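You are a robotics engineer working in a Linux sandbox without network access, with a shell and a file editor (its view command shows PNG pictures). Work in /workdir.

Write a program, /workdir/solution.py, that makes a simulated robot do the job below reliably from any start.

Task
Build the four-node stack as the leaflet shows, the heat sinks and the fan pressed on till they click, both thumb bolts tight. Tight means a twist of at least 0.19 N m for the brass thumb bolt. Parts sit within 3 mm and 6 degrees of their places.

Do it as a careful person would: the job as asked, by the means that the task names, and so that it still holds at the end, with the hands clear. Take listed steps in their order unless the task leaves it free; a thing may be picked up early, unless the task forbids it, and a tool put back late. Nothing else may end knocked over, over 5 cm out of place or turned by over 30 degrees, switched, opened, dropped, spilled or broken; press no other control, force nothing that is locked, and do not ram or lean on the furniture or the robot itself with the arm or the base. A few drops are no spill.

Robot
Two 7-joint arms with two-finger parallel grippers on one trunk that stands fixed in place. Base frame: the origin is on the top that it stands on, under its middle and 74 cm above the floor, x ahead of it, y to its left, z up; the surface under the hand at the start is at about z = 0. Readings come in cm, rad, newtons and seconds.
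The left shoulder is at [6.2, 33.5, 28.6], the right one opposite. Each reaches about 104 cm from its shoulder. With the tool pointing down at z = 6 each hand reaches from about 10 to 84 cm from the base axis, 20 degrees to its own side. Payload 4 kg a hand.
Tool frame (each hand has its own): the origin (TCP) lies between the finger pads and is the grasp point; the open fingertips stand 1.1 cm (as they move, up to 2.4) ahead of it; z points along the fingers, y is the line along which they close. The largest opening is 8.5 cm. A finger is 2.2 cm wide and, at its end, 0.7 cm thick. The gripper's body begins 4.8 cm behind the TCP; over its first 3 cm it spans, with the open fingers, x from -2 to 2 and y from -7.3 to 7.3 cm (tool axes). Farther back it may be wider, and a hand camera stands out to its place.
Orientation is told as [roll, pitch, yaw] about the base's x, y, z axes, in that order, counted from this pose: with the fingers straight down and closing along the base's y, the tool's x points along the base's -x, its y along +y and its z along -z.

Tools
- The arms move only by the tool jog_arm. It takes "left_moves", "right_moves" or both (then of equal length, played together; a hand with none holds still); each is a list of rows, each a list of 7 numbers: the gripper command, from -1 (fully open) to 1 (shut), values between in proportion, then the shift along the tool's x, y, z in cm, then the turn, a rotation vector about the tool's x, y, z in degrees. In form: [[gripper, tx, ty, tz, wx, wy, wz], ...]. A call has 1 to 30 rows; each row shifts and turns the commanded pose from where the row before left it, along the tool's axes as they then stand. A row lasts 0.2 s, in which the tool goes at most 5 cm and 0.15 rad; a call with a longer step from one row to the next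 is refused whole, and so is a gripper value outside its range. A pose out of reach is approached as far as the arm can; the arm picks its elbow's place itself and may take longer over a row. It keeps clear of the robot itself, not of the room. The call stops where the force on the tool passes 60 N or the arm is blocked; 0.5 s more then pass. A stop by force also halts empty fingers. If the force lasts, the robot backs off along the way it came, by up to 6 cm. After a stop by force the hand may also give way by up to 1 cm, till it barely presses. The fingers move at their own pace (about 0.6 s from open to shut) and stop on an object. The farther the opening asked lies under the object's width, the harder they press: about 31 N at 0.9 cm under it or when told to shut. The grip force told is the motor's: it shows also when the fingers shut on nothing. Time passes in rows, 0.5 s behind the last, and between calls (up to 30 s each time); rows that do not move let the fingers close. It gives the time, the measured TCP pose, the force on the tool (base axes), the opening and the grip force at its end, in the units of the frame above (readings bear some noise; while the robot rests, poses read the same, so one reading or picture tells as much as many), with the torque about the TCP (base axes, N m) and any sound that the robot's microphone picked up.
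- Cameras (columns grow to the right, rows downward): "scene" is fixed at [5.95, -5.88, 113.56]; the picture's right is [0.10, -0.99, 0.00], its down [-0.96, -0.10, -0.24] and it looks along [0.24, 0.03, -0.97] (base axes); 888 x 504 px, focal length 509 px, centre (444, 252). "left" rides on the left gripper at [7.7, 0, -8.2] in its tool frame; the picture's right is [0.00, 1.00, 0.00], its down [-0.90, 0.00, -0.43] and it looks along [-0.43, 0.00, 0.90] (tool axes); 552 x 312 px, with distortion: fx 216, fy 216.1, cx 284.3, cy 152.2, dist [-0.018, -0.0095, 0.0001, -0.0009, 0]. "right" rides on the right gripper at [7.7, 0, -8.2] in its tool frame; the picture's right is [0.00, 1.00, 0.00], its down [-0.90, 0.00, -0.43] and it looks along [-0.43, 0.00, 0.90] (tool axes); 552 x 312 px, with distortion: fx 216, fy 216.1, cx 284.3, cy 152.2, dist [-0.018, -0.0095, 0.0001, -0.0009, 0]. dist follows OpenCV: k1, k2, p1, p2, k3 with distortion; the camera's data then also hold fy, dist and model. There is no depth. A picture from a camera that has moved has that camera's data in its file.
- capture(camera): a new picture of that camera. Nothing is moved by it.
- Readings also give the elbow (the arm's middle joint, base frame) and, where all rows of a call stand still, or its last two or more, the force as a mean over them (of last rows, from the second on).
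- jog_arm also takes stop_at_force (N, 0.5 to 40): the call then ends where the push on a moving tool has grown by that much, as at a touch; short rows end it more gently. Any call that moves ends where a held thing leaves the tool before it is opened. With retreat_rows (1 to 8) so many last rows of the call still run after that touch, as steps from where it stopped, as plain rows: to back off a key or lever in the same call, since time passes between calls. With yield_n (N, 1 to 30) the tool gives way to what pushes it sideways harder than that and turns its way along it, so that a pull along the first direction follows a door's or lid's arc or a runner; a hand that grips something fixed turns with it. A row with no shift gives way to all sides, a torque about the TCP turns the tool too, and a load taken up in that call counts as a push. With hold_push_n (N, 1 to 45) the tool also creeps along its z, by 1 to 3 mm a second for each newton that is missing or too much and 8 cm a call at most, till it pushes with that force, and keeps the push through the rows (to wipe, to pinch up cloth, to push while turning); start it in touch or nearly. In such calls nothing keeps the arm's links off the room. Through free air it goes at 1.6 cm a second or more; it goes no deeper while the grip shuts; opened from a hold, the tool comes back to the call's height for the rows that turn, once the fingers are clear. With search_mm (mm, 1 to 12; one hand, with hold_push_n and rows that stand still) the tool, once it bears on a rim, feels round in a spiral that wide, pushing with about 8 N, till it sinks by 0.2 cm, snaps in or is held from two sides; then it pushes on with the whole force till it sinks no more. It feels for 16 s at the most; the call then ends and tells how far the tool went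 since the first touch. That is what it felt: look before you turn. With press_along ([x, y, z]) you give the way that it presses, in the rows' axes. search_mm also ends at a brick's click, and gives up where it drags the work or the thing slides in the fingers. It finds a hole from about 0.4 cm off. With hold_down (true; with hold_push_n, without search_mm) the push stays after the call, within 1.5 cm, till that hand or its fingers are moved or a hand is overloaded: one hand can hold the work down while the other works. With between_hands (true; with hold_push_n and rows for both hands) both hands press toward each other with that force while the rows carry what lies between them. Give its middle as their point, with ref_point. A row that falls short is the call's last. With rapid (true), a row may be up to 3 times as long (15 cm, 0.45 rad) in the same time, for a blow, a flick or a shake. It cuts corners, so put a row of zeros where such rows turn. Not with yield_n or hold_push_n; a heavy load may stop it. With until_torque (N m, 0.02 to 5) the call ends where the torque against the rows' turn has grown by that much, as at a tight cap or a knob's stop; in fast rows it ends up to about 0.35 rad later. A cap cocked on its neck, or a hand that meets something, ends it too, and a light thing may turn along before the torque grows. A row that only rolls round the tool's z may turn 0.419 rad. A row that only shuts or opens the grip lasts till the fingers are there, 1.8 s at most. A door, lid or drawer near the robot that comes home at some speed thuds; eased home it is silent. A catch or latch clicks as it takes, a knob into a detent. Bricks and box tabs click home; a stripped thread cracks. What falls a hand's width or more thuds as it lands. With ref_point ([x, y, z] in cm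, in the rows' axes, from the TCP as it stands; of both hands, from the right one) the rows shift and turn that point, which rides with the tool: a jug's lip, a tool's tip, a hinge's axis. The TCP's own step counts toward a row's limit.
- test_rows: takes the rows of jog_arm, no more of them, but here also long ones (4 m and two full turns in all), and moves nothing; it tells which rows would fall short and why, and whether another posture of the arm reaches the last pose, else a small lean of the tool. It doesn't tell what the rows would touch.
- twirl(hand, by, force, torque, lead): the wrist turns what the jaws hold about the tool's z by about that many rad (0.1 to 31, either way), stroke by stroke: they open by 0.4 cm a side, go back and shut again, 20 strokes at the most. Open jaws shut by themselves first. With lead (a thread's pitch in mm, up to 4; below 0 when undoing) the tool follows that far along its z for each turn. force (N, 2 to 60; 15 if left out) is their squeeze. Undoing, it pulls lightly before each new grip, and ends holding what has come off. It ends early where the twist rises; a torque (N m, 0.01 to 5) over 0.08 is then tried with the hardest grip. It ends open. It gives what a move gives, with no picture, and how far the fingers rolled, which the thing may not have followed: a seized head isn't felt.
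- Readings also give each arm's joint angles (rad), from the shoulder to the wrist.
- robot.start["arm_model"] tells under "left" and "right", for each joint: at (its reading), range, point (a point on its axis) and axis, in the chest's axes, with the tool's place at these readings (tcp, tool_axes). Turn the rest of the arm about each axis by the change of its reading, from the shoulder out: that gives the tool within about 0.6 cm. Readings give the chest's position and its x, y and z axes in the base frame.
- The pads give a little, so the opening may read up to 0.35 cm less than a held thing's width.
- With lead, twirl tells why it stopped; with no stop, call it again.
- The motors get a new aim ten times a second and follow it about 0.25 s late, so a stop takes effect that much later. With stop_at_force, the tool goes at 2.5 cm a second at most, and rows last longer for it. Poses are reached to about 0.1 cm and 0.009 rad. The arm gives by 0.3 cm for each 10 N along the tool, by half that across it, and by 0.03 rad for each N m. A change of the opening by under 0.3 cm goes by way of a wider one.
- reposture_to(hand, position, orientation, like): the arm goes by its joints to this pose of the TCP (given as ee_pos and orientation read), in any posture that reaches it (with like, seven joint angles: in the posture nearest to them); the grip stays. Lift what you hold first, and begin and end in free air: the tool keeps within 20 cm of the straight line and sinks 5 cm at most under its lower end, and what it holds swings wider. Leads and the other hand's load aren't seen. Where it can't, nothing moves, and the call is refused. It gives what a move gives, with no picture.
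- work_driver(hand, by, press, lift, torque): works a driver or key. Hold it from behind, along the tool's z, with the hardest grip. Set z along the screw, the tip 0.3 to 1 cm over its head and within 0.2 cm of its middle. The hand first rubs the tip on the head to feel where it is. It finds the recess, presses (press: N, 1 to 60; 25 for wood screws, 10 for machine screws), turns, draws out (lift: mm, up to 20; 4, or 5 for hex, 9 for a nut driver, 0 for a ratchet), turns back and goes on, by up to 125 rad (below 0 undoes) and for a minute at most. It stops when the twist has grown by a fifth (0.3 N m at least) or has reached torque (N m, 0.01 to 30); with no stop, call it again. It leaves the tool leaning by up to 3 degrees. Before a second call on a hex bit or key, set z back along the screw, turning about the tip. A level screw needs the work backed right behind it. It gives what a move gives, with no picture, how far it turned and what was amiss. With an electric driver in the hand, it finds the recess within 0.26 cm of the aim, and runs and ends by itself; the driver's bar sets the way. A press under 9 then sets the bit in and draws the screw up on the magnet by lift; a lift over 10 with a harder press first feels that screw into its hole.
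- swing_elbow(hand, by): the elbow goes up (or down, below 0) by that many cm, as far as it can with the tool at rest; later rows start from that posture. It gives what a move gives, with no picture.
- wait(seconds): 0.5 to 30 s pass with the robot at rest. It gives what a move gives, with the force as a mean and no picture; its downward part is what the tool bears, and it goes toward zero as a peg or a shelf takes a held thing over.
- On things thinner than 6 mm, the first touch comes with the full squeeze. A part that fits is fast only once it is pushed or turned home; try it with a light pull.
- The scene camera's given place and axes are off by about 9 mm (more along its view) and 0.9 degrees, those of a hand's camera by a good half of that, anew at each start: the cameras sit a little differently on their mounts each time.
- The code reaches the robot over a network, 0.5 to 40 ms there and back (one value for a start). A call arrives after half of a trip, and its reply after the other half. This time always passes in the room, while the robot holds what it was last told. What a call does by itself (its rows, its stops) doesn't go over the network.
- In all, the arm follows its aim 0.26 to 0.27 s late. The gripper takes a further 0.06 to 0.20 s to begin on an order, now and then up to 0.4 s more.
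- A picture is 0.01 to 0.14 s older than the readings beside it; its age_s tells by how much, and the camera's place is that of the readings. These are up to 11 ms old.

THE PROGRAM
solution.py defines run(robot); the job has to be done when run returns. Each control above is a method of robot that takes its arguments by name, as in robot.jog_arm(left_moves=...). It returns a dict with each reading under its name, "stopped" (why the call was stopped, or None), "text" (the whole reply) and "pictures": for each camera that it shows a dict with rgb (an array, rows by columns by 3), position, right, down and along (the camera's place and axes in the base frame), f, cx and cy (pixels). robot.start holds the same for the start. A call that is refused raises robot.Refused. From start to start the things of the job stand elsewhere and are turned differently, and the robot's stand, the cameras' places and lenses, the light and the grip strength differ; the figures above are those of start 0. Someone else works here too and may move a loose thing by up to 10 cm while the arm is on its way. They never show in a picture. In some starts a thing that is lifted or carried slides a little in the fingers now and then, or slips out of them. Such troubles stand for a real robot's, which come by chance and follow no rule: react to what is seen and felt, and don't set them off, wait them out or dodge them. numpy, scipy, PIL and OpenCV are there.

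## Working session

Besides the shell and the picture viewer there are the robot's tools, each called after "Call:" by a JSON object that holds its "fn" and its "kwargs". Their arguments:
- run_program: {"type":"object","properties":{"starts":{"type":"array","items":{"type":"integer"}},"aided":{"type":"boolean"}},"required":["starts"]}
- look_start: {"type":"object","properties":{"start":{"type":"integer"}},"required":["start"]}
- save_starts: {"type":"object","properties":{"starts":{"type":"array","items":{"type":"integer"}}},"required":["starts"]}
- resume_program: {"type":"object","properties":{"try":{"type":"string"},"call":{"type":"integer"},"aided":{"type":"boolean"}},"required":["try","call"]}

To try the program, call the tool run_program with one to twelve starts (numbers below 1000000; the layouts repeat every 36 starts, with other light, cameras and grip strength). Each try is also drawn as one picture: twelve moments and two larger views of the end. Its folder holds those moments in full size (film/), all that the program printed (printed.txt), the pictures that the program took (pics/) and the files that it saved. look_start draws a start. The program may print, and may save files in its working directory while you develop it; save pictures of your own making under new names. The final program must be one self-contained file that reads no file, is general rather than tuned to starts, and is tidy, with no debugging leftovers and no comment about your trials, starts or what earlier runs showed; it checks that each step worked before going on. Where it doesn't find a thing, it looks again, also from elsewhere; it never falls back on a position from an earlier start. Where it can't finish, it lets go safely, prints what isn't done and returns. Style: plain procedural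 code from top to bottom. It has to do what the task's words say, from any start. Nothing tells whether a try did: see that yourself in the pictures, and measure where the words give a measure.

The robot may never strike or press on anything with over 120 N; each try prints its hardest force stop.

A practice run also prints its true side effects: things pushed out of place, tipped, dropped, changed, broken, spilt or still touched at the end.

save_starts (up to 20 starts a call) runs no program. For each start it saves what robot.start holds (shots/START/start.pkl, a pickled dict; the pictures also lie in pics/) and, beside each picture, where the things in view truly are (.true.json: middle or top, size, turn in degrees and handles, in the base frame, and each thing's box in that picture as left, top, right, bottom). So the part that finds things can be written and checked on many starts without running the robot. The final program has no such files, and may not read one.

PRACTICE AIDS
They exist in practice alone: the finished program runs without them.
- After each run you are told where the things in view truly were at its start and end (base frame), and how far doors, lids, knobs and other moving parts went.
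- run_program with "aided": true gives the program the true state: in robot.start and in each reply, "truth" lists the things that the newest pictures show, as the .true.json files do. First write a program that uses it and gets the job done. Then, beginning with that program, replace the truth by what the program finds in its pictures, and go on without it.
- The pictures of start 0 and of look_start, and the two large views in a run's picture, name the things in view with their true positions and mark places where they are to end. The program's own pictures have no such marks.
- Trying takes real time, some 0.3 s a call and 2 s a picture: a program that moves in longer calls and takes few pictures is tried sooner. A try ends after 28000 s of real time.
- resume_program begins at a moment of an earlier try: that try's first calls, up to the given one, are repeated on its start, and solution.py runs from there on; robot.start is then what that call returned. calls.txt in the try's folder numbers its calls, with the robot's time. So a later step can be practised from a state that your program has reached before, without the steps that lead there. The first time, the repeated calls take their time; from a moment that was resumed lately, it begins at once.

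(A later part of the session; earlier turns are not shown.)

```bash
cd /workdir && cat src/45_calibrate.py src/50_find.py
```

```text
def crossings(first, second, rays, mount):
    """For pairs of camera poses and rays: by what angle the rays miss each other, and where they cross."""
    first, second = first @ mount, second @ mount
    a = np.einsum("...ij,...j->...i", first[..., :3, :3], rays[:, 0])
    b = np.einsum("...ij,...j->...i", second[..., :3, :3], rays[:, 1])
    base, normal = second[..., :3, 3] - first[..., :3, 3], np.cross(a, b)
    square = (normal ** 2).sum(axis=1) + 1e-12
    range_a, range_b = [(np.cross(base, ray) * normal).sum(axis=1) / square for ray in (b, a)]
    miss = (unit(normal) * base).sum(axis=1) / np.hypot(range_a, range_b)
    return miss, first[..., :3, 3] + a * range_a[:, None]


def calibrate_by_features(hand, views):
    """Finds how the camera sits on the hand from spots that show in two pictures."""
    views = [view for view in views if view["hand"] == hand]
    sift, features = cv2.SIFT_create(contrastThreshold=0.02, enable_precise_upscale=True), []
    for view in views:
        spots, looks = sift.detectAndCompute(cv2.cvtColor(view["rgb"], cv2.COLOR_RGB2GRAY), open_pixels(view))
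        small = [i for i, spot in enumerate(spots) if spot.size < 9]
        if len(small) > 9:
            features.append((view["given"], to_rays(view, [spots[i].pt for i in small]), np.sqrt(looks[small])))
    pairs = []
    for i, (first, first_rays, first_looks) in enumerate(features):
        for second, second_rays, second_looks in features[:i]:
            matches = cv2.BFMatcher().knnMatch(first_looks, second_looks, k=2)
            rays = np.array([(first_rays[best.queryIdx], second_rays[best.trainIdx])
                             for best, runner_up in matches if best.distance < 0.8 * runner_up.distance])
            if len(rays) and distance(first, second) > 4:
                miss, points = crossings(first, second, rays, np.eye(4))
                near = np.linalg.norm(points - first[:3, 3], axis=1) < 70
                pairs += [(first, second, pair) for pair in rays[(abs(miss) < 0.06) & near & (abs(points[:, 2] - 8) < 12)]]
    if len(pairs) < 20:
        return
    first, second, rays = map(np.array, zip(*pairs))
    step = np.zeros(6)
    for scale in (0.02, 0.005, 0.0015):
        step = least_squares(lambda x: np.r_[crossings(first, second, rays, nudge(x))[0], x[:3] * [0.002, 0.002, 0.0005]], step,
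                             loss="cauchy", f_scale=scale, x_scale=[1, 1, 1, 0.03, 0.03, 0.03]).x
    ARMS[hand]["mount"] = nudge(step)
    miss = crossings(first, second, rays, nudge(step))[0]  #DEV
    LOG("calibrated", hand, len(pairs), (abs(miss) < 0.003).sum(), step[:3], np.degrees(step[3:]))  #DEV


# ---------------------------------------------------------------- fitting a model to pictures

RESTING = np.array([0.3, 0.3, 1e-4, 1e-5, 1e-5, 0.06])   # how far a pose may be off: flat on a support
LOOSE = np.array([0.3, 0.3, 0.3, 0.1, 0.1, 0.08])        # and tilted or raised in any way
DRIVE_SIDE = np.array([[x, -0.57, z] for x in np.linspace(-3.2, 3.2, 65) for z in np.linspace(0.2, 2.0, 19)])


def paint_maps(view):
    """Per pixel, how well it suits each paint up to "print", from 0 to 255."""
    if "paints" not in view:
        smooth = cv2.GaussianBlur(view["rgb"].astype(np.float32) + 4, (0, 0), 0.8)
        hue, saturation, value = cv2.split(cv2.cvtColor(smooth, cv2.COLOR_RGB2HSV))
        maps = [np.minimum(2 - 1.5 * abs((hue - middle + 180) % 360 - 180) / tolerance,
                           0.5 + 8 * np.minimum(saturation - least, most - saturation))
                for middle, tolerance, least, most in HUES.values()]
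        around = cv2.blur(cv2.dilate(cv2.medianBlur(view["rgb"].max(axis=2), 31), np.ones((41, 41))), (41, 41)) + 4.0
        busy = cv2.GaussianBlur(abs(cv2.Laplacian(value, cv2.CV_32F)), (0, 0), 1.2)
        maps += [2.2 - 4 * value / around, np.minimum(4 * value / around - 2.6, 3.5 - 8 * saturation),
                 np.minimum(4 - 10 * saturation, 8 * value / around - 1), busy / 6]
        view["paints"] = [(255 * np.clip(one, 0, 1)).astype(np.uint8) for one in maps]
    return view["paints"]


def in_sight(view, points, solids):
    """Whether the picture shows each point."""
    eye = camera_pose(view)[:3, 3]
    seen = sample(open_pixels(view), project(view, points)[None], cv2.INTER_NEAREST)[0] > 0
    size = extents(solids)
    between = ((solids[:, :3] + size > np.minimum(points.min(axis=0), eye))
               & (solids[:, :3] - size < np.maximum(points.max(axis=0), eye))).all(axis=1)
    seen[seen] = ~hidden(points[seen], eye, solids[between])
    return seen


def edge_marks(view, kind, pose, screens, reach, most):
    """Searches a picture across a model's edges, `reach` pixels to each side.

    Gives per edge point its place, the pixels it moves across the edge per cm, and the offsets
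    and strengths of the clearest changes of colour there.
    """
    edges = MODELS[kind]["edges"][:most]
    points, directions = apply(pose, edges[:, :3]), edges[:, 3:6] @ pose[:3, :3].T
    sideways = np.cross(directions, unit(points - camera_pose(view)[:3, 3]))
    points += edges[:, 6:] * unit(sideways)
    seen = in_sight(view, points, np.vstack([placed(MODELS[kind]["solids"], pose)[0], screens]))
    seen &= np.linalg.norm(sideways, axis=1) > 0.25
    if not seen.any():
        return np.zeros((0, 16))
    points, directions = points[seen], directions[seen]
    pixels = project(view, points)
    rates = (project(view, points[:, None] + 0.01 * np.eye(3)) - pixels[:, None]) / 0.01
    along = unit(np.einsum("ni,nij->nj", directions, rates))
    across = along[:, ::-1] * [1, -1]
    offsets = np.arange(-reach - 1, reach + 1.1, 0.5)
    lines = pixels[:, None] + across[:, None] * offsets[:, None]
    image = view["rgb"].astype(np.float32)
    colours = sum(sample(image, lines + side * along[:, None]) for side in (-1.2, 0, 1.2)) / 3
    slopes = np.linalg.norm(colours[:, 3:] - colours[:, :-3], axis=2)
    slopes *= sample(open_pixels(view), lines[:, 2:-1], cv2.INTER_NEAREST)
    strengths = slopes / (slopes + 8 + 0.1 * colours[:, 2:-1].mean(axis=2))
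    strengths *= np.sqrt(slopes / (cv2.dilate(slopes, np.ones((1, 11))) + 1e-3))
    before, at, after = slopes[:, :-2], slopes[:, 1:-1], slopes[:, 2:]
    strengths = strengths[:, 1:-1] * ((at > before) & (at >= after))
    places = offsets[2:-3] + 0.25 + np.clip(0.25 * (after - before) / np.maximum(2 * at - before - after, 1e-3), -1, 1)
    best = np.argsort(-strengths, axis=1)[:, :5]
    return np.c_[points, np.einsum("nij,nj->ni", rates, across), np.take_along_axis(places, best, 1),
                 np.take_along_axis(strengths, best, 1)]


def mark_rates(marks, frame):
    """How many pixels each edge point moves for a shift and a turn in the axes of a frame."""
    pulls = marks[:, 3:6] @ frame[:3, :3]
    return np.c_[pulls, np.cross(apply(inverse(frame), marks[:, :3]), pulls)]


def mark_votes(marks, moves, width):
    return marks[:, 11:] * np.exp(-0.5 * ((marks[:, 6:11] - moves[..., None]) / width) ** 2)


def settle(marks, rates, steps, spread, widths):
    """Draws each trial step toward the marks near it, and gives the one that then fits best."""
    for width in widths:
        votes = mark_votes(marks, steps @ rates.T, width)
        votes /= (votes.sum(axis=2, keepdims=True) + 0.4) * (3 * width) ** 2
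        normal = (rates.T * votes.sum(axis=2)[:, None]) @ rates + np.diag(spread ** -2.0)
        steps = np.linalg.solve(normal, ((votes * marks[:, 6:11]).sum(axis=2) @ rates)[..., None])[..., 0]
    return steps[np.argmax(mark_votes(marks, steps @ rates.T, widths[-1]).max(axis=2).sum(axis=1))]


def middle(kind, pose):
    return apply(pose, MODELS[kind]["hull"][-1, :3])


def paint_match(kind, pose, views, screens):
    """How well the model's faces have their paints in the pictures, from 0 to 1."""
    faces = MODELS[kind]["faces"][:250]
    points, paints = apply(pose, faces[:, :3]), faces[:, 3].astype(int)
    solids = np.vstack([placed(MODELS[kind]["solids"], pose)[0], screens])
    sums, counts = np.zeros(len(PAINTS)), np.zeros(len(PAINTS))
    for view in views:
        seen, pixels = in_sight(view, points, solids), project(view, points)
        for paint in np.unique(paints[seen]):
            values = sample(paint_maps(view)[paint], pixels[None, seen & (paints == paint)]) / 255
            sums[paint] += values.sum()
            counts[paint] += values.size
    return np.mean(sums[counts > 0] / counts[counts > 0]) if counts.any() else 0.0


def drive_sides(pose, views, screens):
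    """Per picture of a drive's side: its brightness cell by cell, the cells that show, and a weight."""
    sides = []
    for view in views:
        for side in twins("drive", pose):
            eye, points = apply(inverse(side), camera_pose(view)[:3, 3]) - [0, -0.55, 1.1], apply(side, DRIVE_SIDE)
            seen = in_sight(view, points, screens)
            if eye[1] < 0 and seen.mean() > 0.3:
                brightness = sample(view["rgb"].astype(np.float32), project(view, points)[None])[0].mean(axis=1)
                sides.append((np.log(brightness + 8), seen, -eye[1] / (eye @ eye) * view["focal"][0] * seen.mean()))
    return sides


def correlation(values, pattern):
    return np.mean((values - values.mean()) * (pattern - pattern.mean())) / np.hypot(values.std(), 0.1) / (pattern.std() + 1e-6)


def label_match(pose, views, screens):
    """How clearly a drive's sides show a dark label; its bare metal mirrors whatever colour is around."""
    bare = (abs(DRIVE_SIDE[:, 0]) > 2.2) | (abs(DRIVE_SIDE[:, 2] - 1.1) > 0.52)
    matches = [(correlation(values[seen], bare[seen]), weight) for values, seen, weight in drive_sides(pose, views, screens)]
    matches, weights = zip((0.55, 0.5), *matches)
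    return 1.3 * np.average(matches, weights=weights)


def fit(kind, pose, views, screens, spread=RESTING, frame=None, rounds=(30, 1)):
    """Refines a pose until the model's edges lie on those of the pictures; gives it with a score from 0 to 1.

    `spread` tells how far off it may be, as a shift and a turn in the axes of `frame`.
    """
    frame = shift(*middle(kind, pose)) if frame is None else frame
    support = 0.0
    for trials in rounds:
        reach, most, widths = (10, 900 // max(len(views), 1), (2, 1.5, 1.2, 1, 0.8, 0.8)) if trials > 1 else (4, 600, (0.9, 0.7, 0.6))
        marks = np.vstack([np.zeros((0, 16))] + [edge_marks(view, kind, pose, screens, reach, most) for view in views])
        if len(marks) < 15:
            return pose, 0.0
        rates = mark_rates(marks, frame)
        steps = RANDOM.normal(0, spread, (trials, 6)) * np.linspace(0, 1.4, trials)[:, None]
        step = settle(marks, rates, steps, spread, widths)
        pose = frame @ nudge(step) @ inverse(frame) @ pose
        on, before, after = mark_votes(marks, rates @ step + [[0], [-2.2], [2.2]], 0.7).max(axis=2).sum(axis=1)
        support = (on - 0.4 * (before + after)) / (len(marks) + 10)
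    if kind == "drive":
        return pose, support * label_match(pose, views, screens)
    return pose, support * (0.2 + 0.8 * paint_match(kind, pose, views, screens))


def nearest_views(views, point, count=5):
    """The closest pictures that show a point."""
    showing = [view for view in views if sample(open_pixels(view), project(view, [[point]]), cv2.INTER_NEAREST)[0, 0]]
    return sorted(showing, key=lambda view: np.linalg.norm(camera_pose(view)[:3, 3] - point))[:count]


def calibrate_by_parts(things, views):
    """Refines both cameras' mounts together with the places of parts that lie flat on the bench."""
    for widths in ((2.5, 2, 1.5, 1, 1), (1, 0.8, 0.6, 0.6)):
        marks, rates = [], []
        for i, thing in enumerate(things):
            screens = thing_solids(standing(thing), "solids")
            for view in nearest_views(views, thing["pose"][:3, 3], 12):
                marks.append(edge_marks(view, thing["kind"], thing["pose"], screens, 6, 400))
                rates.append(np.zeros((len(marks[-1]), 2 + len(things), 6)))
                rates[-1][:, HANDS.index(view["hand"])] = -mark_rates(marks[-1], camera_pose(view))
                rates[-1][:, 2 + i] = mark_rates(marks[-1], thing["pose"])
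        spread = np.r_[np.tile([0.3, 0.3, 0.6, 0.01, 0.01, 0.01], 2), np.tile(RESTING, len(things))]
        steps = settle(np.vstack(marks), np.vstack(rates).reshape(-1, len(spread)), 0 * spread[None], spread, widths)
        steps = steps.reshape(-1, 6)
        for hand, step in zip(HANDS, steps):
            ARMS[hand]["mount"] = ARMS[hand]["mount"] @ nudge(step)
        for thing, step in zip(things, steps[2:]):
            thing["pose"] = thing["pose"] @ nudge(step)
        LOG("mount change", *[np.r_[s[:3], np.degrees(s[3:])] for s in steps[:2]])  #DEV


# ---------------------------------------------------------------- searching the bench

CELL = np.array([0.25, 0.25, 0.4])
BEARINGS = 8


def evidence(views, low, high):
    """Sweeps level planes through a box and averages what the pictures show at each cell.

    The maps hold, per level, the edges of each bearing followed by the paints.
    """
    xs, ys, zs = [np.arange(a, b + 0.01, step) for a, b, step in zip(low, high, CELL)]
    angles = 2 * np.pi * np.arange(BEARINGS) / BEARINGS
    sums = np.zeros((len(zs), len(xs), len(ys), 3 + PAINTS.index("print")), np.float32)
    weights = np.full((len(zs), len(xs), len(ys), 1), 0.05, np.float32)
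    for view in views:
        eye = camera_pose(view)[:3, 3]
        image = cv2.GaussianBlur(np.sqrt(view["rgb"].astype(np.float32) + 10), (0, 0), 28 / max(eye[2] - low[2], 10))
        paints = np.dstack(paint_maps(view))
        for level, z in enumerate(zs):
            points = np.stack(np.meshgrid(xs, ys, z, indexing="ij"), axis=-1)[:, :, 0]
            pixels = project(view, points)
            sight = points - eye
            weight = cv2.erode(sample(open_pixels(view), pixels, cv2.INTER_NEAREST), np.ones((3, 3)))
            weight = (weight * 900.0 * max(eye[2] - z, 0) / np.einsum("ijk,ijk->ij", sight, sight) ** 1.5).astype(np.float32)
            plane = sample(image, pixels)
            dx, dy = cv2.Sobel(plane, cv2.CV_32F, 0, 1), cv2.Sobel(plane, cv2.CV_32F, 1, 0)
            xx, yy, xy = [cv2.transform(product, np.ones((1, 3))) for product in (dx * dx, dy * dy, dx * dy)]
            scale = 255 * weight / (xx + yy + 5 * np.sqrt(xx + yy) + 1e-3)
            sums[level, :, :, :2] += np.dstack([(yy - xx) * scale, -2 * xy * scale])
            sums[level, :, :, 2:] += sample(paints, pixels, cv2.INTER_NEAREST) * weight[..., None]
            weights[level] += weight[..., None]
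    maps = np.moveaxis(sums / weights, 3, 0)
    edges = [np.cos(angle) * maps[0] + np.sin(angle) * maps[1] for angle in angles]
    return {"low": np.array(low, float), "maps": np.array(edges + list(maps[2:]), np.int16)}


def twins(kind, pose):
    """All poses in which a thing looks the same as in this one."""
    return [pose @ turn(2, yaw) for yaw in range(0, 360, MODELS[kind]["period"])]


def same_pose(kind, first, second, apart, degrees):
    return distance(first, second) < apart and alike(twins(kind, first), second, apart, degrees).any()


def overlaps(kind, pose, solids, depth):
    return clearance(placed(MODELS[kind]["solids"], pose), solids, 0.0)[0] < -depth


def template(kind, rest, top):
    """A resting model's level edges and faces that show from above: points, bearings, paints and weights."""
    model = MODELS[kind]
    edges, faces = model["edges"][:500], model["faces"][:300]
    points = apply(rest, np.vstack([edges[:, :3], faces[:, :3]]))
    directions, solids = edges[:, 3:6] @ rest[:3, :3].T, placed(model["solids"], rest)[0]
    points[:len(edges)] += edges[:, 6:] * np.cross(directions, [0, 0, 1])
    shown = np.mean([~hidden(points, points + [12 * np.cos(a), 12 * np.sin(a), 30], solids) for a in range(6)], axis=0)
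    shown *= points[:, 2] < top
    level = abs(directions[:, 2]) < 0.92
    chosen = np.flatnonzero(level & (shown[:len(edges)] > 0.3))[:int(4.5 * np.sqrt(len(edges)))]
    rows = [np.c_[points[chosen], np.arctan2(directions[chosen, 1], directions[chosen, 0]), 0 * chosen - 1,
                  shown[chosen] / shown[chosen].sum()]]
    paints = np.unique(faces[:, 3])
    for paint in paints:
        mine = np.flatnonzero((faces[:, 3] == paint) & (shown[len(edges):] > 0.6))[:24]
        rows += [np.r_[points[len(edges) + i], 0, paint, 0.4 / len(paints) / len(mine)] for i in mine]
    return np.vstack(rows)


def proposals(kind, field, rests, yaws, count, screens, rises=1):
    """The poses of a model that suit the evidence best, over resting poses, yaws, places and `rises` levels."""
    maps, found = field["maps"], []
    levels, rows, columns = maps.shape[1:]
    for rest in rests:
        marks = template(kind, rest, field["low"][2] + levels * CELL[2])
        margin = int(np.linalg.norm(marks[:, :2], axis=1).max() / CELL[0]) + 2
        for yaw in yaws:
            cells = np.round((apply(turn(2, yaw), marks[:, :3]) - [0, 0, field["low"][2]]) / CELL).astype(int)
            bearings = np.round((marks[:, 3] + np.radians(yaw)) / np.pi * BEARINGS) % BEARINGS
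            channels = np.where(marks[:, 4] < 0, bearings, BEARINGS + marks[:, 4]).astype(int)
            total = np.zeros((rises, rows + 2 * margin, columns + 2 * margin), np.float32)
            for (i, j, k), channel, weight in zip(cells.tolist(), channels, marks[:, 5].astype(np.float32)):
                if 0 <= k < levels:
                    layers = maps[channel, k:k + rises]
                    total[:len(layers), margin - i:margin - i + rows, margin - j:margin - j + columns] += weight * layers
            best = total.max(axis=0)
            peaks = np.argwhere((best == cv2.dilate(best, np.ones((7, 7)))) & (best > 0.3 * best.max()))
            for i, j in peaks[np.argsort(-best[tuple(peaks.T)])[:count]]:
                place = np.array([i - margin, j - margin, total[:, i, j].argmax()]) * CELL + [*field["low"][:2], 0]
                found.append((best[i, j], shift(*place) @ turn(2, yaw) @ rest))
    poses, known = [], [middle(kind, thing["pose"]) for thing in THINGS if thing["kind"] == kind]
    for _, pose in sorted(found, key=lambda entry: -entry[0]):
        if any(np.linalg.norm(middle(kind, pose) - spot) < 2 for spot in known):
            continue
        if not any(same_pose(kind, pose, kept, 1.2, 20) for kept in poses) and not overlaps(kind, pose, screens, 0.7):
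            poses.append(pose)
            if len(poses) == count:
                break
    return poses
```

```bash
cd /workdir && cat src/55_search.py
```

```text
def laid(kind, rotation):
    """The pose in which a turned thing just touches the bench, with its middle over the origin."""
    hull = placed(MODELS[kind]["hull"], rotation)[0]
    return shift(-hull[-1, 0], -hull[-1, 1], (extents(hull)[:, 2] - hull[:, 2]).max()) @ rotation


def yaws_of(kind, period=None):
    return spaced(0, period or MODELS[kind]["period"], min(np.degrees(0.5 / np.hypot(*MODELS[kind]["hull"][0, 12:14])), 15))


def footprints(field, things, margin):
    """Which cells of the evidence lie under these things."""
    mask = np.zeros(field["maps"].shape[2:], np.uint8)
    signs = np.array(np.meshgrid([-1, 1], [-1, 1], [-1, 1])).reshape(3, 8).T
    for solid in thing_solids(things):
        corners = solid[:3] + (signs * (solid[12:15] + margin)) @ axes_of(solid).T
        cv2.fillConvexPoly(mask, cv2.convexHull(np.round((corners - field["low"]) / CELL)[:, [1, 0]].astype(np.int32)), 1)
    return mask > 0


def tilted_proposals(kind, views, spot, rest, yaws, screens):
    """Poses near a spot and up to 1.6 cm above it in which a thing leans on others."""
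    rests = [shift(0, 0, spot[2]) @ laid(kind, turn(2, way) @ turn(0, tilt) @ turn(2, -way) @ rest)
             for tilt, ways in ((0, 1), (13, 8), (27, 12)) for way in np.arange(ways) * 360 / ways]
    reach = np.linalg.norm(MODELS[kind]["hull"][0, 12:15]) + 2.4
    near = evidence(nearest_views(views, spot, 8), spot - [reach, reach, 0], spot + [reach, reach, 0.65 * reach])
    return proposals(kind, near, rests, yaws, 6, screens, rises=5)


def board_proposals(views, field, screens, others):
    """Boards often lean on other things, so each green patch is searched over tilts and heights as well."""
    green = field["maps"][BEARINGS + PAINTS.index("green"), :7].mean(axis=0)
    green[footprints(field, [thing for thing in others if thing["kind"] in ("green deck", "board")], 0.5)] = 0
    green = cv2.GaussianBlur(green, (0, 0), 7, borderType=cv2.BORDER_CONSTANT)
    peaks = np.argwhere((green == cv2.dilate(green, np.ones((25, 25)))) & (green > 15))
    spots = [field["low"] + CELL * [*cell, 0] for cell in peaks[np.argsort(-green[tuple(peaks.T)])[:6]]]
    return sum((tilted_proposals("board", views, spot, np.eye(4), range(0, 360, 10), screens) for spot in spots), [])


def ranked(kind, tries, views, screens):
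    """Fits each trial pose within its spread; gives scores and poses, the best first."""
    found = []
    for pose, spread in tries:
        showing = nearest_views(views, middle(kind, pose), 6)
        pose, score = fit(kind, pose, showing, screens, spread, rounds=(30, 10, 1))
        found.append((score * min(len(showing) / 2, 1) * (0.95 if spread is LOOSE else 1), pose))
    return sorted(found, key=lambda entry: -entry[0])


def fallen_findings(kind, views, low, high):
    """Scores and poses for a thing that may lie any way up and on top of others, within a rectangle."""
    screens = thing_solids(standing(), "solids")
    under = thing_solids([thing for thing in standing() if thing["kind"] not in ("leaflet", "bolt")])
    under = under[((under[:, :2] > low - 5) & (under[:, :2] < high + 5)).all(axis=1)]
    top = (under[:, 2] + extents(under)[:, 2]).max(initial=0)
    field = evidence(views, [*low, 0], [*high, top + 3.6])
    sides = {"drive": [(0, 0), (0, 90)], "heat sink": [(0, 0), (0, 90), (1, 90)], "fan": [(0, 0), (0, 90), (0, 180)],
             "bolt": [(0, 86)]}.get(kind, [(0, 0), (0, 180)])
    tries = []
    for rest in (laid(kind, turn(*side)) for side in sides):
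        for pose in proposals(kind, field, [rest], range(0, 360, 10), 4, screens, rises=int(top / CELL[2]) + 1):
            hull = placed(MODELS[kind]["hull"], pose)[0]
            spot = np.r_[hull[-1, :2], max((hull[:, 2] - extents(hull)[:, 2]).min() - 1.2, 0)]
            attitude = pose_of([0, 0, 0], pose[:3, :3])
            tries.append((shift(*spot[:2], 0) @ laid(kind, attitude), RESTING))
            tries += [(one, LOOSE) for one in [pose] + tilted_proposals(kind, views, spot, attitude, range(-15, 20, 5), screens)]
    supports, bench = np.vstack([screens, wall_solids()]), solids_of([[-9, -150, -9, 120, 150, 0]])
    found = []
    for score, pose in ranked(kind, tries, views, screens):
        gap, height = [clearance(placed(MODELS[kind]["solids"], pose), solids)[0] for solids in (supports, bench)]
        flat = height < 0.45 and abs(pose[2, :3]).max() > 0.995
        found.append((score * (height > -0.25) * (1 if flat or gap < 0.3 else 0.6), pose))
    return found


def findings(kind, views, field):
    """Scores and poses at which things of a kind may lie within the evidence, the best first."""
    others = standing()
    screens, flat = thing_solids(others, "solids"), [np.eye(4)]
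    if kind == "leaflet":
        poses = proposals(kind, field, [shift(0, 0, 0.55) @ turn(1, 30)], (-1.5, 0, 1.5), 40, screens)
        tries = [(pose, np.array([0.5, 1, 0.1, 1e-5, 0.01, 0.02])) for pose in poses if pose[0, 3] > STATE["back wall"] - 26]
    elif kind == "bolt":
        poses = proposals(kind, field, [shift(0, 0, HOLDER_FLOOR)], [0], 10, screens)
        tries = [(pose, np.array([0.3, 0.3, 0.1, 0.01, 0.01, 1e-5])) for pose in poses]
    elif kind == "holder":
        feet = [thing["pose"][:3, 3] * [1, 1, 0] for thing in others if thing["kind"] == "bolt"]
        tries = [(shift(*(a + b) / 2) @ turn(2, np.degrees(np.arctan2(*(b - a)[1::-1]))), RESTING)
                 for a, b in zip(feet, feet[1:])]
    elif kind == "board":
        poses = board_proposals(views, field, screens, others)
        tries = [(pose, LOOSE) for pose in poses] + [(pose, RESTING) for pose in poses if pose[2, 3] < 0.1]
    else:
        count = {"drive": 45, "heat sink": 16}.get(kind, 5)
        poses = proposals(kind, field, flat, yaws_of(kind), count, screens)
        if kind in ("base", "roof"):
            poses += [pose @ turn(2, 180) for pose in poses]
        if kind == "drive":
            poses += [pose @ shift(0, y, 0) for pose in poses for y in (-0.9, 0.9)]
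            poses += proposals(kind, field, [laid(kind, turn(0, 90))], yaws_of(kind), 6, screens)
            poses += [thing["pose"] @ shift(0, y, 0.5) for thing in others if thing["kind"] == "rack" for y in RACK_SLOTS]
        tries = [(pose, RESTING) for pose in poses]
    return ranked(kind, tries, views, screens)


def of_kind(kind):
    return [thing for thing in THINGS if thing["kind"] == kind]


def accept(kind, number, found):
    """Adds the best findings of a kind to the known things, until there are `number` of them."""
    for score, pose in sorted(found, key=lambda entry: -entry[0]):
        known = of_kind(kind)
        taken = overlaps(kind, pose, thing_solids(known), 0.3) or any(distance(pose, one["pose"]) < 2 for one in known)
        if kind == "leaflet":
            taken = any(distance(pose, one["pose"]) < 42 for one in known)
        if kind not in ("bolt", "holder"):
            taken |= overlaps(kind, pose, thing_solids(standing(), "solids"), 0.2 if kind == "drive" else 0.35)
        if not taken and score > 0.1: LOG("found" if len(known) < number else "  spare", kind, round(score, 2), DESC(pose))  #DEV
        if len(known) < number and score > 0.12 and not taken:
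            THINGS.append({"kind": kind, "pose": pose, "score": score, "seated": False})


def discover(kind, number, views, field):
    accept(kind, number, findings(kind, views, field))


def mark_clutter(field):
    """Whatever is coloured and not a known thing belongs to another job and is kept clear of."""
    kinds = [BEARINGS + PAINTS.index(paint) for paint in ("blue", "green", "red", "wood", "brass")]
    odd = (field["maps"][kinds, 2].sum(axis=0) > 170) & ~footprints(field, THINGS, 1.0)
    rows, columns = np.array(odd.shape) // 12
    share = odd[:rows * 12, :columns * 12].reshape(rows, 12, columns, 12).mean(axis=(1, 3))
    for i, j in np.argwhere(share > 0.2):
        x, y, _ = field["low"] + CELL * [12 * i + 5.5, 12 * j + 5.5, 0]
        if STATE["side wall"] + 65 < y < STATE["side wall"] + 100 and 5 < x < STATE["back wall"] - 20:
            THINGS.append({"kind": "clutter", "pose": shift(x, y, 0), "seated": False})


def bench_evidence(views, height=2.8):
    return evidence(views, [-4, STATE["side wall"], 0], [STATE["back wall"], STATE["side wall"] + 100, height])


def take_stock(views):
    """Finds the leaflets, the fixtures and all parts in the pictures of a survey."""
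    back, side = STATE["back wall"], STATE["side wall"]
    discover("leaflet", 2, views, evidence(views, [back - 28, side, 0], [back - 8, side + 135, 4.4]))
    for view in views:
        del view["open"]
    field = bench_evidence(views, 4.4)
    for kind in (*DECKS, "roof", "fan", "base"):
        discover(kind, 1, views, field)
    calibrate_by_parts([thing for thing in THINGS if thing["kind"] != "leaflet"], views)
    for kind, number in (("mat", 1), ("rack", 1), ("board", 4)):
        discover(kind, number, views, field)
    mark_clutter(field)
    discover("bolt", 2, views, evidence(views, [20, side, 13.8], [back, side + 40, 15.0]))
    field["maps"] = field["maps"][..., :int(78 / CELL[1])]
    for kind, number in (("holder", 1), ("heat sink", 4), ("drive", 4)):
        field["maps"][:, :, footprints(field, THINGS, 0.3)] = 0
        discover(kind, number, views, field)


def first_survey():
    """Surveys the bench from high up and well away from its back, where tall things may stand."""
    views = [make_view(hand, STATE["robot"].start["pictures"][hand]) for hand in HANDS]
    find_walls(views)
    side, STATE["back wall"] = STATE["side wall"], 68
    MODELS["unseen"] = {"hull": solids_of([[44, side, 0, 80, side + 130, 16], [57, side + 19, 0, 80, side + 130, 27]])}
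    THINGS.append({"kind": "unseen", "pose": np.eye(4)})
    views += survey(bench_spots())
    THINGS.clear()
    for hand in HANDS:
        calibrate_by_features(hand, views)
    find_walls(views)
    take_stock(views)


def look_around(point, count, ranges=(24, 30, 37)):
    """Pictures of a point from several sides, by the arm that is at work if it stands well to it."""
    def awkwardness(hand):
        reach = np.linalg.norm(point[:2] - ARMS[hand]["points"][0, :2])
        return max(reach - 62, 0) + max(16 - reach, 0) + 3 * parked(hand) - 30 * bool(ARMS[hand]["load"])
    hand, views = min(HANDS, key=awkwardness), []
    for _ in range(count):
        views += filter(None, [look_at(hand, point, ranges, views)])
    return views


def forget(thing):
    THINGS[:] = [one for one in THINGS if one is not thing]


def search(kind, views, low, high, more=1, fallen=False):
    """Looks for more things of a kind within a rectangle, also in odd poses if one has fallen or none shows well."""
    low, high = np.maximum(low, [-4, STATE["side wall"]]), np.minimum(high, [STATE["back wall"], 150])
    bottom, top = (13.8, 15.0) if kind == "bolt" else (0, 4.4)
    field = evidence(views, [*low, bottom], [*high, top])
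    if kind in ("drive", "heat sink"):
        field["maps"][:, :, footprints(field, standing(), 0.3)] = 0
    found = findings(kind, views, field)
    if fallen or not found or found[0][0] < 0.18:
        found += fallen_findings(kind, views, low, high)
    accept(kind, len(of_kind(kind)) + more, found)


def find_again(thing):
    """Searches around the place where a thing was last known to be."""
    forget(thing)
    spot = middle(thing["kind"], thing["pose"])
    upright_bolt = thing["kind"] == "bolt" and thing["pose"][2, 3] < 1 and thing["pose"][2, 2] > 0.9
    fallen = thing["pose"][2, 3] > 0.7 or thing["pose"][2, 2] < 0.99
    on_stack = np.linalg.norm(spot[:2] - STACK[0]["pose"][:2, 3]) < 10
    spot[2] = top_plate()["pose"][2, 3] if on_stack else 10 * upright_bolt
    search(thing["kind"], look_around(spot, 4 if fallen else 3), spot[:2] - 19, spot[:2] + 19, fallen=fallen)


def read_label(drive):
    """Tells the top of a drive that lies on its side from the two dark gaps between the words of its label."""
    views = look_around(middle("drive", drive["pose"]), 2, (17, 21, 27, 34))
    screens = thing_solids(standing(drive), "solids")
    pose = fit("drive", drive["pose"], views, screens, RESTING / 3, rounds=(6, 1))[0]
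    x, line = DRIVE_SIDE[:, 0], abs(DRIVE_SIDE[:, 2] - 1.1) < 0.25
    pattern = line * sum(side * np.exp(-((x + side * gap) / 0.13) ** 2) for gap in (-0.47, 0.83) for side in (-1, 1))
    upright = sum(weight * (values @ pattern) for values, seen, weight in drive_sides(pose, views, screens) if seen[line].all())
    LOG("label", upright)  #DEV
    drive.update(read=True, pose=pose if upright >= 0 else pose @ shift(0, 0, 2.2) @ turn(1, 180))


def top_plate():
    return next(thing for thing in STACK[::-1] if thing["kind"] in (*DECKS, "base", "roof"))


def move_stack(pose):
    """Lets all parts of the stack follow its top plate to a new pose."""
    change = pose @ inverse(top_plate()["pose"])
    for thing in STACK:
        thing["pose"] = change @ thing["pose"]


def find_stack():
    """Searches for the stack by its top plate, around the place where it stood."""
    kind, before = top_plate()["kind"], top_plate()["pose"]
    spot, screens = before[:3, 3], thing_solids(standing(*STACK), "solids")
    views = look_around(spot, 3)
    field = evidence(views, spot - [20, 20, 0], spot + [20, 20, 3.6])
    poses = proposals(kind, field, [pose_of([0, 0, spot[2]], before[:3, :3])], range(-80, 81, 4), 4, screens)
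    for score, pose in ranked(kind, [(pose, RESTING) for pose in poses], views, screens)[:1]:
        LOG("stack", score, DESC(before), DESC(pose))  #DEV
        if score > 0.12:
            move_stack(pose)
```

```bash
cd /workdir && cat src/60_plan.py
```

```text
# ---------------------------------------------------------------- choosing grasps

PICK_GAP, RELEASE_GAP = 0.8, 0.45   # how much wider than a part the fingers open
LEANS = (0, -10, 10, -20, 20, -32, 32, -45, 45, -56, 56)


def grasps_on(kind, yaw, centre, width, length, top, floors, cost, slides=(0,), leans=LEANS):
    """Grasps on two opposite faces, `width` apart, with the fingers reaching down to one of the `floors`."""
    pad = np.array([[x, 0, finger_reach(width) - z] for x in spaced(-1.1, 1.1, 0.2) for z in spaced(0, 2.4, 0.06)])
    grasps = []
    for rank, floor in enumerate(floors):
        for slide in slides:
            for lean in leans:
                dip = 1.1 * np.sin(np.radians(lean))
                tool = (shift(slide - dip, 0, floor + abs(dip)) @ turn(1, lean)
                        @ pose_of([0, 0, finger_reach(width)], TOOL_DOWN))
                touching = apply(tool, pad)
                share = np.mean((abs(touching[:, 0]) < length / 2) & (touching[:, 2] < top))
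                for flip in (0, 180):
                    pose = shift(*centre, 0) @ turn(2, yaw) @ tool @ turn(2, flip)
                    parts = np.vstack([finger_solids(width + 0.1, width + PICK_GAP), hand_solids(width + PICK_GAP)])
                    if share > 0.06 and clearance(placed(parts, pose), MODELS[kind]["solids"])[0] > 0:
                        grasps.append({"pose": pose, "width": width,
                                       "cost": cost + 0.6 * rank + 0.3 * abs(slide) + (lean / 30) ** 2 + 0.1 / share})
    return grasps


def build_grasps():
    deck = grasps_on(DECKS[0], 0, (0, 3.9), 1.8, 7.8, 1.2, [0.45], 0, (0, -2, 2))
    for x, y in BOLT_HOLES:
        for centre in ((x, y), (-x, y)):
            deck += sum((grasps_on(DECKS[0], yaw, centre, 1.5, 1.5, 2.8, [0.6, 1.35], 3) for yaw in (0, 90)), [])
    grasps = {kind: deck for kind in DECKS}
    grasps["board"] = (grasps_on("board", 0, (3.0, 0.05), 5.2, 1.5, 1.5, [0.35], 0, (0, -0.4, 0.4))
                       + grasps_on("board", 0, (0.3, 0), 5.6, 7, 0.16, [-0.08], 1.5, (0, -1.2), [0])
                       + grasps_on("board", 90, (3.4, 0), 1.9, 5, 1.6, [0.35, 0.8], 0.8, (0, -1, 1)))
    grasps["drive"] = (grasps_on("drive", 0, (0, 0), 1.1, 7, 2.2, [1.1, 1.45], 0, (0, -2, 2))
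                       + grasps_on("drive", 90, (0, 0), 7, 1.1, 2.2, [0.2, 1.1], 1.5, (0, -1.15, 1.15)))
    grasps["heat sink"] = (grasps_on("heat sink", 90, (0, 0), 2.8, 2.2, 1.3, [0.45, 0.15], 0)
                           + grasps_on("heat sink", 0, (0, 0), 2.2, 2.8, 1.3, [0.45, 0.15], 0.4))
    grasps["roof"] = sum((grasps_on("roof", yaw, (0, 0), 5.68, 5.68, 1.1, [0.43], 0) for yaw in (0, 90)), [])
    grasps["fan"] = grasps_on("fan", 0, (0, 0), 5, 5, 2, [1.0], 0, (0, -1.2, 1.2))
    grasps["bolt"] = grasps_on("bolt", 0, (0, 0), KNOB_WIDTH, 2.2, KNOB_TOP, [KNOB_BOTTOM - 0.3, KNOB_BOTTOM], 0, (0, -0.6, 0.6))
    for kind, some in grasps.items():
        MODELS[kind]["grasps"] = [dict(grasp, pose=twin @ grasp["pose"]) for twin in twins(kind, np.eye(4)) for grasp in some]


def lifted(tools, height):
    """Tool poses raised as steeply as the fingers can slide off what lies between them."""
    raised = np.array(tools)
    closing = raised[..., :3, 1]
    raised[..., :3, 3] += height * unit([0, 0, 1] - closing * closing[..., 2:])
    return raised


def grasp_costs(hand, tools, widths, gap, rise, others):
    """What it costs to come down to each tool pose (infinite if blocked or out of reach), and the postures above."""
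    joints, found = postures(hand, *[lifted(tools, height) for height in (rise, rise / 2, -0.4)])
    found &= (tools[:, 2, 2] < -0.45) & (abs(tools[:, 2, 1]) < 0.65)
    knobs = [solids_of([np.tile(middle("bolt", one["pose"]), 2)], radius=1.25) for one in others if one["kind"] == "bolt"]
    room = np.vstack([thing_solids(others, "solids"), *knobs, wall_solids(), robot_solids(hand, False)])
    bench = solids_of([[-9, -150, -9, 120, 150, -0.15]])
    costs = np.full(len(tools), np.inf)
    for width in np.unique(widths[found]):
        mine = found & (widths == width)
        fingers, body = finger_solids(width, width + gap), hand_solids(width + gap)
        near = np.min([clearance(placed(fingers, lifted(tools[mine], height)), room, 0.4) for height in (0, 2)], axis=0)
        far = np.min([clearance(placed(body, lifted(tools[mine], height)), np.vstack([room, bench]), 2.0)
                      for height in (0, rise / 2, rise)], axis=0)
        free = (near > 0.03) & (far > 0.4) & (clearance(placed(fingers, tools[mine]), bench) > 0)
        costs[mine] = np.where(free, 12 * (0.4 - near) ** 2 + 0.8 * (2.0 - far), np.inf)
    slack = (ARMS[hand]["limits"] - abs(joints)).min(axis=(0, 2))
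    return costs + 3 * np.maximum(0.3 - slack, 0) + abs(joints[0, :, 2]), joints[0]


def rise_of(kind, pose):
    """How high above this pose a part is clear of what it sits in."""
    if kind != "bolt" or pose[2, 2] < 0.9:
        return 5.0
    return ROD_LENGTH + 1.7 if np.linalg.norm(pose[:2, 3] - STACK[0]["pose"][:2, 3]) < 7.4 else 6.0


def miss_costs(tools):
    """Tool poses like those that have failed before are tried later."""
    return sum(0.8 * alike(tools, missed, 3, 180) + 2 * alike(tools, missed, 1, 12) for missed in MISSES)


def cheapest(plans):
    return min(plans, key=lambda plan: plan["cost"], default={"cost": 30})


def plan_picks(thing, skew=(0, 0)):
    """The ways to grasp a thing and lift it, the cheapest first.

    With a `skew` (yaw and roll in degrees) the hand comes askew, and the squeeze turns the thing in line.
    """
    kind, others = thing["kind"], standing(thing)
    above = [shift(0, 0, height) @ thing["pose"] for height in (0.7, 1.5, 2.5)]
    loose = [one for one in others if "grasps" in MODELS[one["kind"]] and not one["seated"]]
    if clearance(placed(MODELS[kind]["solids"], above), thing_solids(loose, "solids")).min() < -0.15:
        return []
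    grasps = MODELS[kind]["grasps"]
    poses, widths, own = [np.array([grasp[key] for grasp in grasps]) for key in ("pose", "width", "cost")]
    yaw, roll = np.radians(skew)
    gap, picks = PICK_GAP + 2.4 * abs(np.sin(yaw)) + abs(roll), thing["pose"] @ poses
    tips = picks[:, :3, 3] + 2 * picks[:, :3, 2]
    rolls = Rotation.from_rotvec(roll * unit(np.cross(picks[:, :3, 1], [0, 0, 1]))).as_matrix()
    picks[:, :3, :3] = turns(2, yaw) @ rolls @ picks[:, :3, :3]
    picks[:, :3, 3] = tips - 2 * picks[:, :3, 2] + [0, 0, 0.3 * abs(roll)]
    plans = []
    for hand in HANDS:
        costs, starts = grasp_costs(hand, picks, widths, gap, rise_of(kind, thing["pose"]), others)
        costs += own + miss_costs(picks) + 3 * abs(yaw) + 6 * abs(roll)
        plans += [{"thing": thing, "hand": hand, "grasp": grasps[i], "tool": picks[i], "opening": widths[i] + gap,
                   "posture": starts[i], "cost": costs[i]} for i in np.flatnonzero(np.isfinite(costs) & (widths + gap < 8.5))]
    return sorted(plans, key=lambda plan: plan["cost"])


def plan_move(picks, goals, job):
    """Extends ways to pick a thing up into ways to carry it to one of the goal poses."""
    plans = []
    for hand in HANDS:
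        mine = [pick for pick in picks if pick["hand"] == hand][:720 // max(len(goals), 1)]
        if not mine or not goals:
            continue
        thing = mine[0]["thing"]
        tools = (np.array(goals)[:, None] @ [pick["grasp"]["pose"] for pick in mine]).reshape(-1, 4, 4)
        pairs = [(goal, pick) for goal in goals for pick in mine]
        widths = np.array([pick["grasp"]["width"] for _, pick in pairs])
        costs, ends = grasp_costs(hand, tools, widths, RELEASE_GAP, rise_of(thing["kind"], goals[0]), standing(thing))
        costs += [pick["cost"] + 0.1 * abs(end - pick["posture"]).max() for (_, pick), end in zip(pairs, ends)]
        for i in np.argsort(costs)[:min(np.isfinite(costs).sum(), 4)]:
            plans.append(dict(pairs[i][1], job=job, goal=pairs[i][0], arrival=ends[i], cost=costs[i]))
    return plans


def free_places(thing):
    """Poses on bare spots of the bench, or for a bolt in its holder, where a thing can be put down to be grasped anew."""
    if thing["kind"] == "bolt":
        holes = [holder["pose"] @ shift(x, 0, HOLDER_FLOOR) for holder in of_kind("holder") for x in (-2.5, 2.5)]
        return [hole for hole in holes if all(one is thing or distance(hole, one["pose"]) > 1 for one in of_kind("bolt"))]
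    side, hull = STATE["side wall"], MODELS[thing["kind"]]["hull"]
    room = np.vstack([thing_solids(standing(thing)), wall_solids(), robot_solids("left", False)])
    poses = np.array([shift(x, y, 0) @ turn(2, yaw) for x, y, yaw in
                      RANDOM.uniform([10, side + 8, 0], [STATE["back wall"] - 24, side + 82, 360], (3000, 3))])
    space = clearance(placed(hull, poses), room, 3.0)
    cramped = np.maximum(28 - np.linalg.norm(poses[:, :2, 3] - ARMS["right"]["points"][0, :2], axis=1), 0)
    space -= 0.075 * cramped * (space > 1)
    return [poses[i] for i in np.argsort(-space, kind="stable")[:60] if space[i] > 0.5]


def supposing(thing, pose, judge):
    """What `judge` says of a thing if it lay in another pose."""
    here, thing["pose"] = thing["pose"], pose
    verdict = judge(thing)
    thing["pose"] = here
    return verdict


def plan_detour(thing, seat=None):
    """Ways to put a thing down upright on a free spot, from which it can be grasped well for its seat."""
    goals = free_places(thing)
    most = np.array({"heat sink": (45, 0), "drive": (30, 35), "bolt": (0, 0)}.get(thing["kind"], (30, 10)))
    plans = plan_move(plan_picks(thing), goals, "detour")
    for count in range(150 * most.any()):
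        if cheapest(plans)["cost"] < 4 + count / 15:
            break
        skew = most * RANDOM.uniform(-1, 1, 2) * [count % 5 != 4, count % 2 == 0 and count > 20]
        plans += plan_move(plan_picks(thing, skew), goals, "detour")
    plans = sorted(plans, key=lambda plan: plan["cost"])[:10]
    for plan in plans * (seat is not None):
        plan["cost"] += 2 + supposing(thing, plan["goal"], lambda one: cheapest(plan_move(plan_picks(one), [seat], "seat")))["cost"]
    return plans


def pick_cost(thing):
    return cheapest([pick for yaw in (0, -20, 20, -40, 40) for pick in plan_picks(thing, (yaw, 0))[:1]])["cost"]


def pushing_tools(spot, heading, count=400):
    """Random poses of the shut fingers a little behind a spot, with a flat side toward it, and their costs."""
    along, across, back = RANDOM.uniform([-45, -35, 1.1], [45, 35, 2.4], (count, 3)).T
    rotations = (turns(2, np.radians(heading)) @ turns(1, np.radians(along)) @ turns(0, np.radians(across))
                 @ turns(2, np.pi / 2 * RANDOM.integers(4, size=count)) @ TOOL_DOWN)
    tips = spot - back[:, None] * turn(2, heading)[:3, 0]
    tips[:, 2] += abs(rotations[:, 2]) @ [1.1, 0.75, 0]
    tools = np.array([pose_of(tip, rotation) for tip, rotation in zip(tips, rotations)])
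    return tools @ shift(0, 0, -finger_reach(0)), (along / 35) ** 2 + (across / 25) ** 2


def plan_push(thing, lengths, onward):
    """Ways to shove a thing over the bench with shut fingers; `onward` tells what it costs to go on from there."""
    kind, here, others = thing["kind"], thing["pose"], standing(thing)
    hull = placed(MODELS[kind]["hull"], here)[0, -1:]
    room = np.vstack([thing_solids(others, "solids"), wall_solids(), robot_solids("left", False)])
    plans = []
    for heading in range(0, 360, 10):
        way = turn(2, heading)[:3, 0]
        spot = hull[0, :3] + ray_depths(hull[0, :3], way[None], hull)[0, 0] * way - [0, 0, extents(hull)[0, 2] - 0.15]
        tools, own = pushing_tools(spot, heading)
        squareness = abs(way @ axes_of(hull[0])).max()
        own += miss_costs(tools) + squareness * np.sqrt(1.0001 - squareness ** 2) * np.linalg.norm(hull[0, 12:15])
        for hand in HANDS:
            costs, starts = grasp_costs(hand, tools, 0 * own, 0, 5.0, standing())
            for length in lengths:
                path = [shift(*way * run + [0, 0, 0.1]) @ here for run in np.linspace(0, length, 9)]
                space = clearance(placed(MODELS[kind]["hull"], path), room, 0.5)
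                usable = np.flatnonzero(np.isfinite(costs))
                if not len(usable) or (space < space[0] - 0.05).any():
                    break
                runs = length + (spot - (tools @ shift(0, 0, finger_reach(0)))[usable, :3, 3]) @ way - 0.9
                ends = np.array([shift(*way * run) for run in runs]) @ tools[usable]
                later, joints = grasp_costs(hand, ends, 0 * runs, 0, 5.0, others)
                costs[usable] = np.where(abs(joints - starts[usable]).max(axis=1) < 0.7, np.maximum(costs[usable], later), np.inf)
                best = np.argmin((costs + own)[usable])
                plans.append({"job": "push", "thing": thing, "hand": hand, "tool": tools[usable[best]], "opening": 0,
                              "posture": starts[usable[best]], "stroke": way * runs[best], "goal": shift(*way * length) @ here,
                              "cost": (costs + own)[usable[best]] + 0.15 * length + 4})
    plans = [plan for plan in sorted(plans, key=lambda plan: plan["cost"])[:60] if np.isfinite(plan["cost"])]
    for plan in plans:
        plan["cost"] += supposing(thing, plan["goal"], onward)
    return plans


def plan_strokes(hole, others):
    """Clockwise strokes with which a hand can turn the bolt in a hole, straight from above."""
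    grasp = pose_of([0, 0, KNOB_BOTTOM + 0.1 + finger_reach(KNOB_WIDTH)], TOOL_DOWN)
    tools = np.array([shift(*hole[:3, 3]) @ turn(2, -yaw) @ grasp for yaw in range(0, 510, 10)])
    plans = []
    for hand in HANDS:
        costs, joints = grasp_costs(hand, tools, np.full(len(tools), KNOB_WIDTH), 1.0, 4.0, others)
        for first in range(36):
            for last in range(first + 1, first + 16):
                if np.isinf(costs[[first, last]]).any() or abs(joints[last] - joints[last - 1]).max() > 0.25:
                    break
                plans.append({"hand": hand, "tool": tools[first], "posture": joints[first], "angle": 10 * (last - first),
                              "cost": costs[first:last + 1].max() + 30 / (last - first)})
    return [plan for plan in plans if plan["angle"] >= 40]


def stroke_cost(base):
    """What it will cost to tighten both bolts of a stack built on this base."""
    height = BASE_HEIGHT + len(DECKS) * DECK_HEIGHT + 1.0 - ROD_LENGTH
    return sum(cheapest(plan_strokes(base["pose"] @ shift(*hole, height), of_kind("leaflet")))["cost"] for hole in BOLT_HOLES)


def seat_of(kind):
    """The seated part on which the next part of a kind goes, and its pose on that part."""
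    deck = next((thing for thing in STACK[::-1] if thing["kind"] in DECKS), STACK[0])
    latest = {thing["kind"]: thing for thing in STACK}
    if kind == "board":
        return deck, shift(0, -1.7, 0.8)
    if kind == "drive":
        return deck, shift(0, 3.9, 0.3)
    if kind == "heat sink":
        return latest["board"], shift(-1.2, 0, 0.34)
    if kind == "fan":
        return latest["roof"], shift(0, 0, 0.3)
    if kind == "bolt":
        first_taken = "bolt" in latest and step_between(latest["roof"]["pose"], latest["bolt"]["pose"])[0] < 0
        return latest["roof"], shift(*BOLT_HOLES[int(first_taken)], 1.0 - ROD_LENGTH + THREAD_LENGTH)
    return deck, shift(0, 0, BASE_HEIGHT if deck is STACK[0] else DECK_HEIGHT)


def next_plans(kind):
    """Ways to bring a part of a kind nearer to its seat: straight there, by a free spot, by a push or by clearing around it."""
    support, offset = seat_of(kind)
    seat = support["pose"] @ offset
    loose = [thing for thing in THINGS if "grasps" in MODELS[thing["kind"]] and not thing["seated"]]
    wanted = [thing for thing in loose if thing["kind"] == kind]
    plans = [plan for thing in wanted for plan in plan_move(plan_picks(thing), [seat], "seat")]
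    if cheapest(plans)["cost"] > 4.5:
        plans += [plan for thing in wanted for plan in plan_detour(thing, seat)]
    if cheapest(plans)["cost"] > 11:
        plans += [plan for thing in wanted if rise_of(kind, thing["pose"]) == 5
                  for plan in plan_push(thing, (3, 6, 9, 12), pick_cost)]
    if cheapest(plans)["cost"] >= 30:
        plans += [plan for thing in loose if thing["kind"] not in (kind, "bolt")
                  and any(distance(thing["pose"], one["pose"]) < 10 for one in wanted) for plan in plan_detour(thing)]
    for plan in plans:
        plan["cost"] += 20 * max(0.18 - plan["thing"]["score"], 0)
    return plans
```

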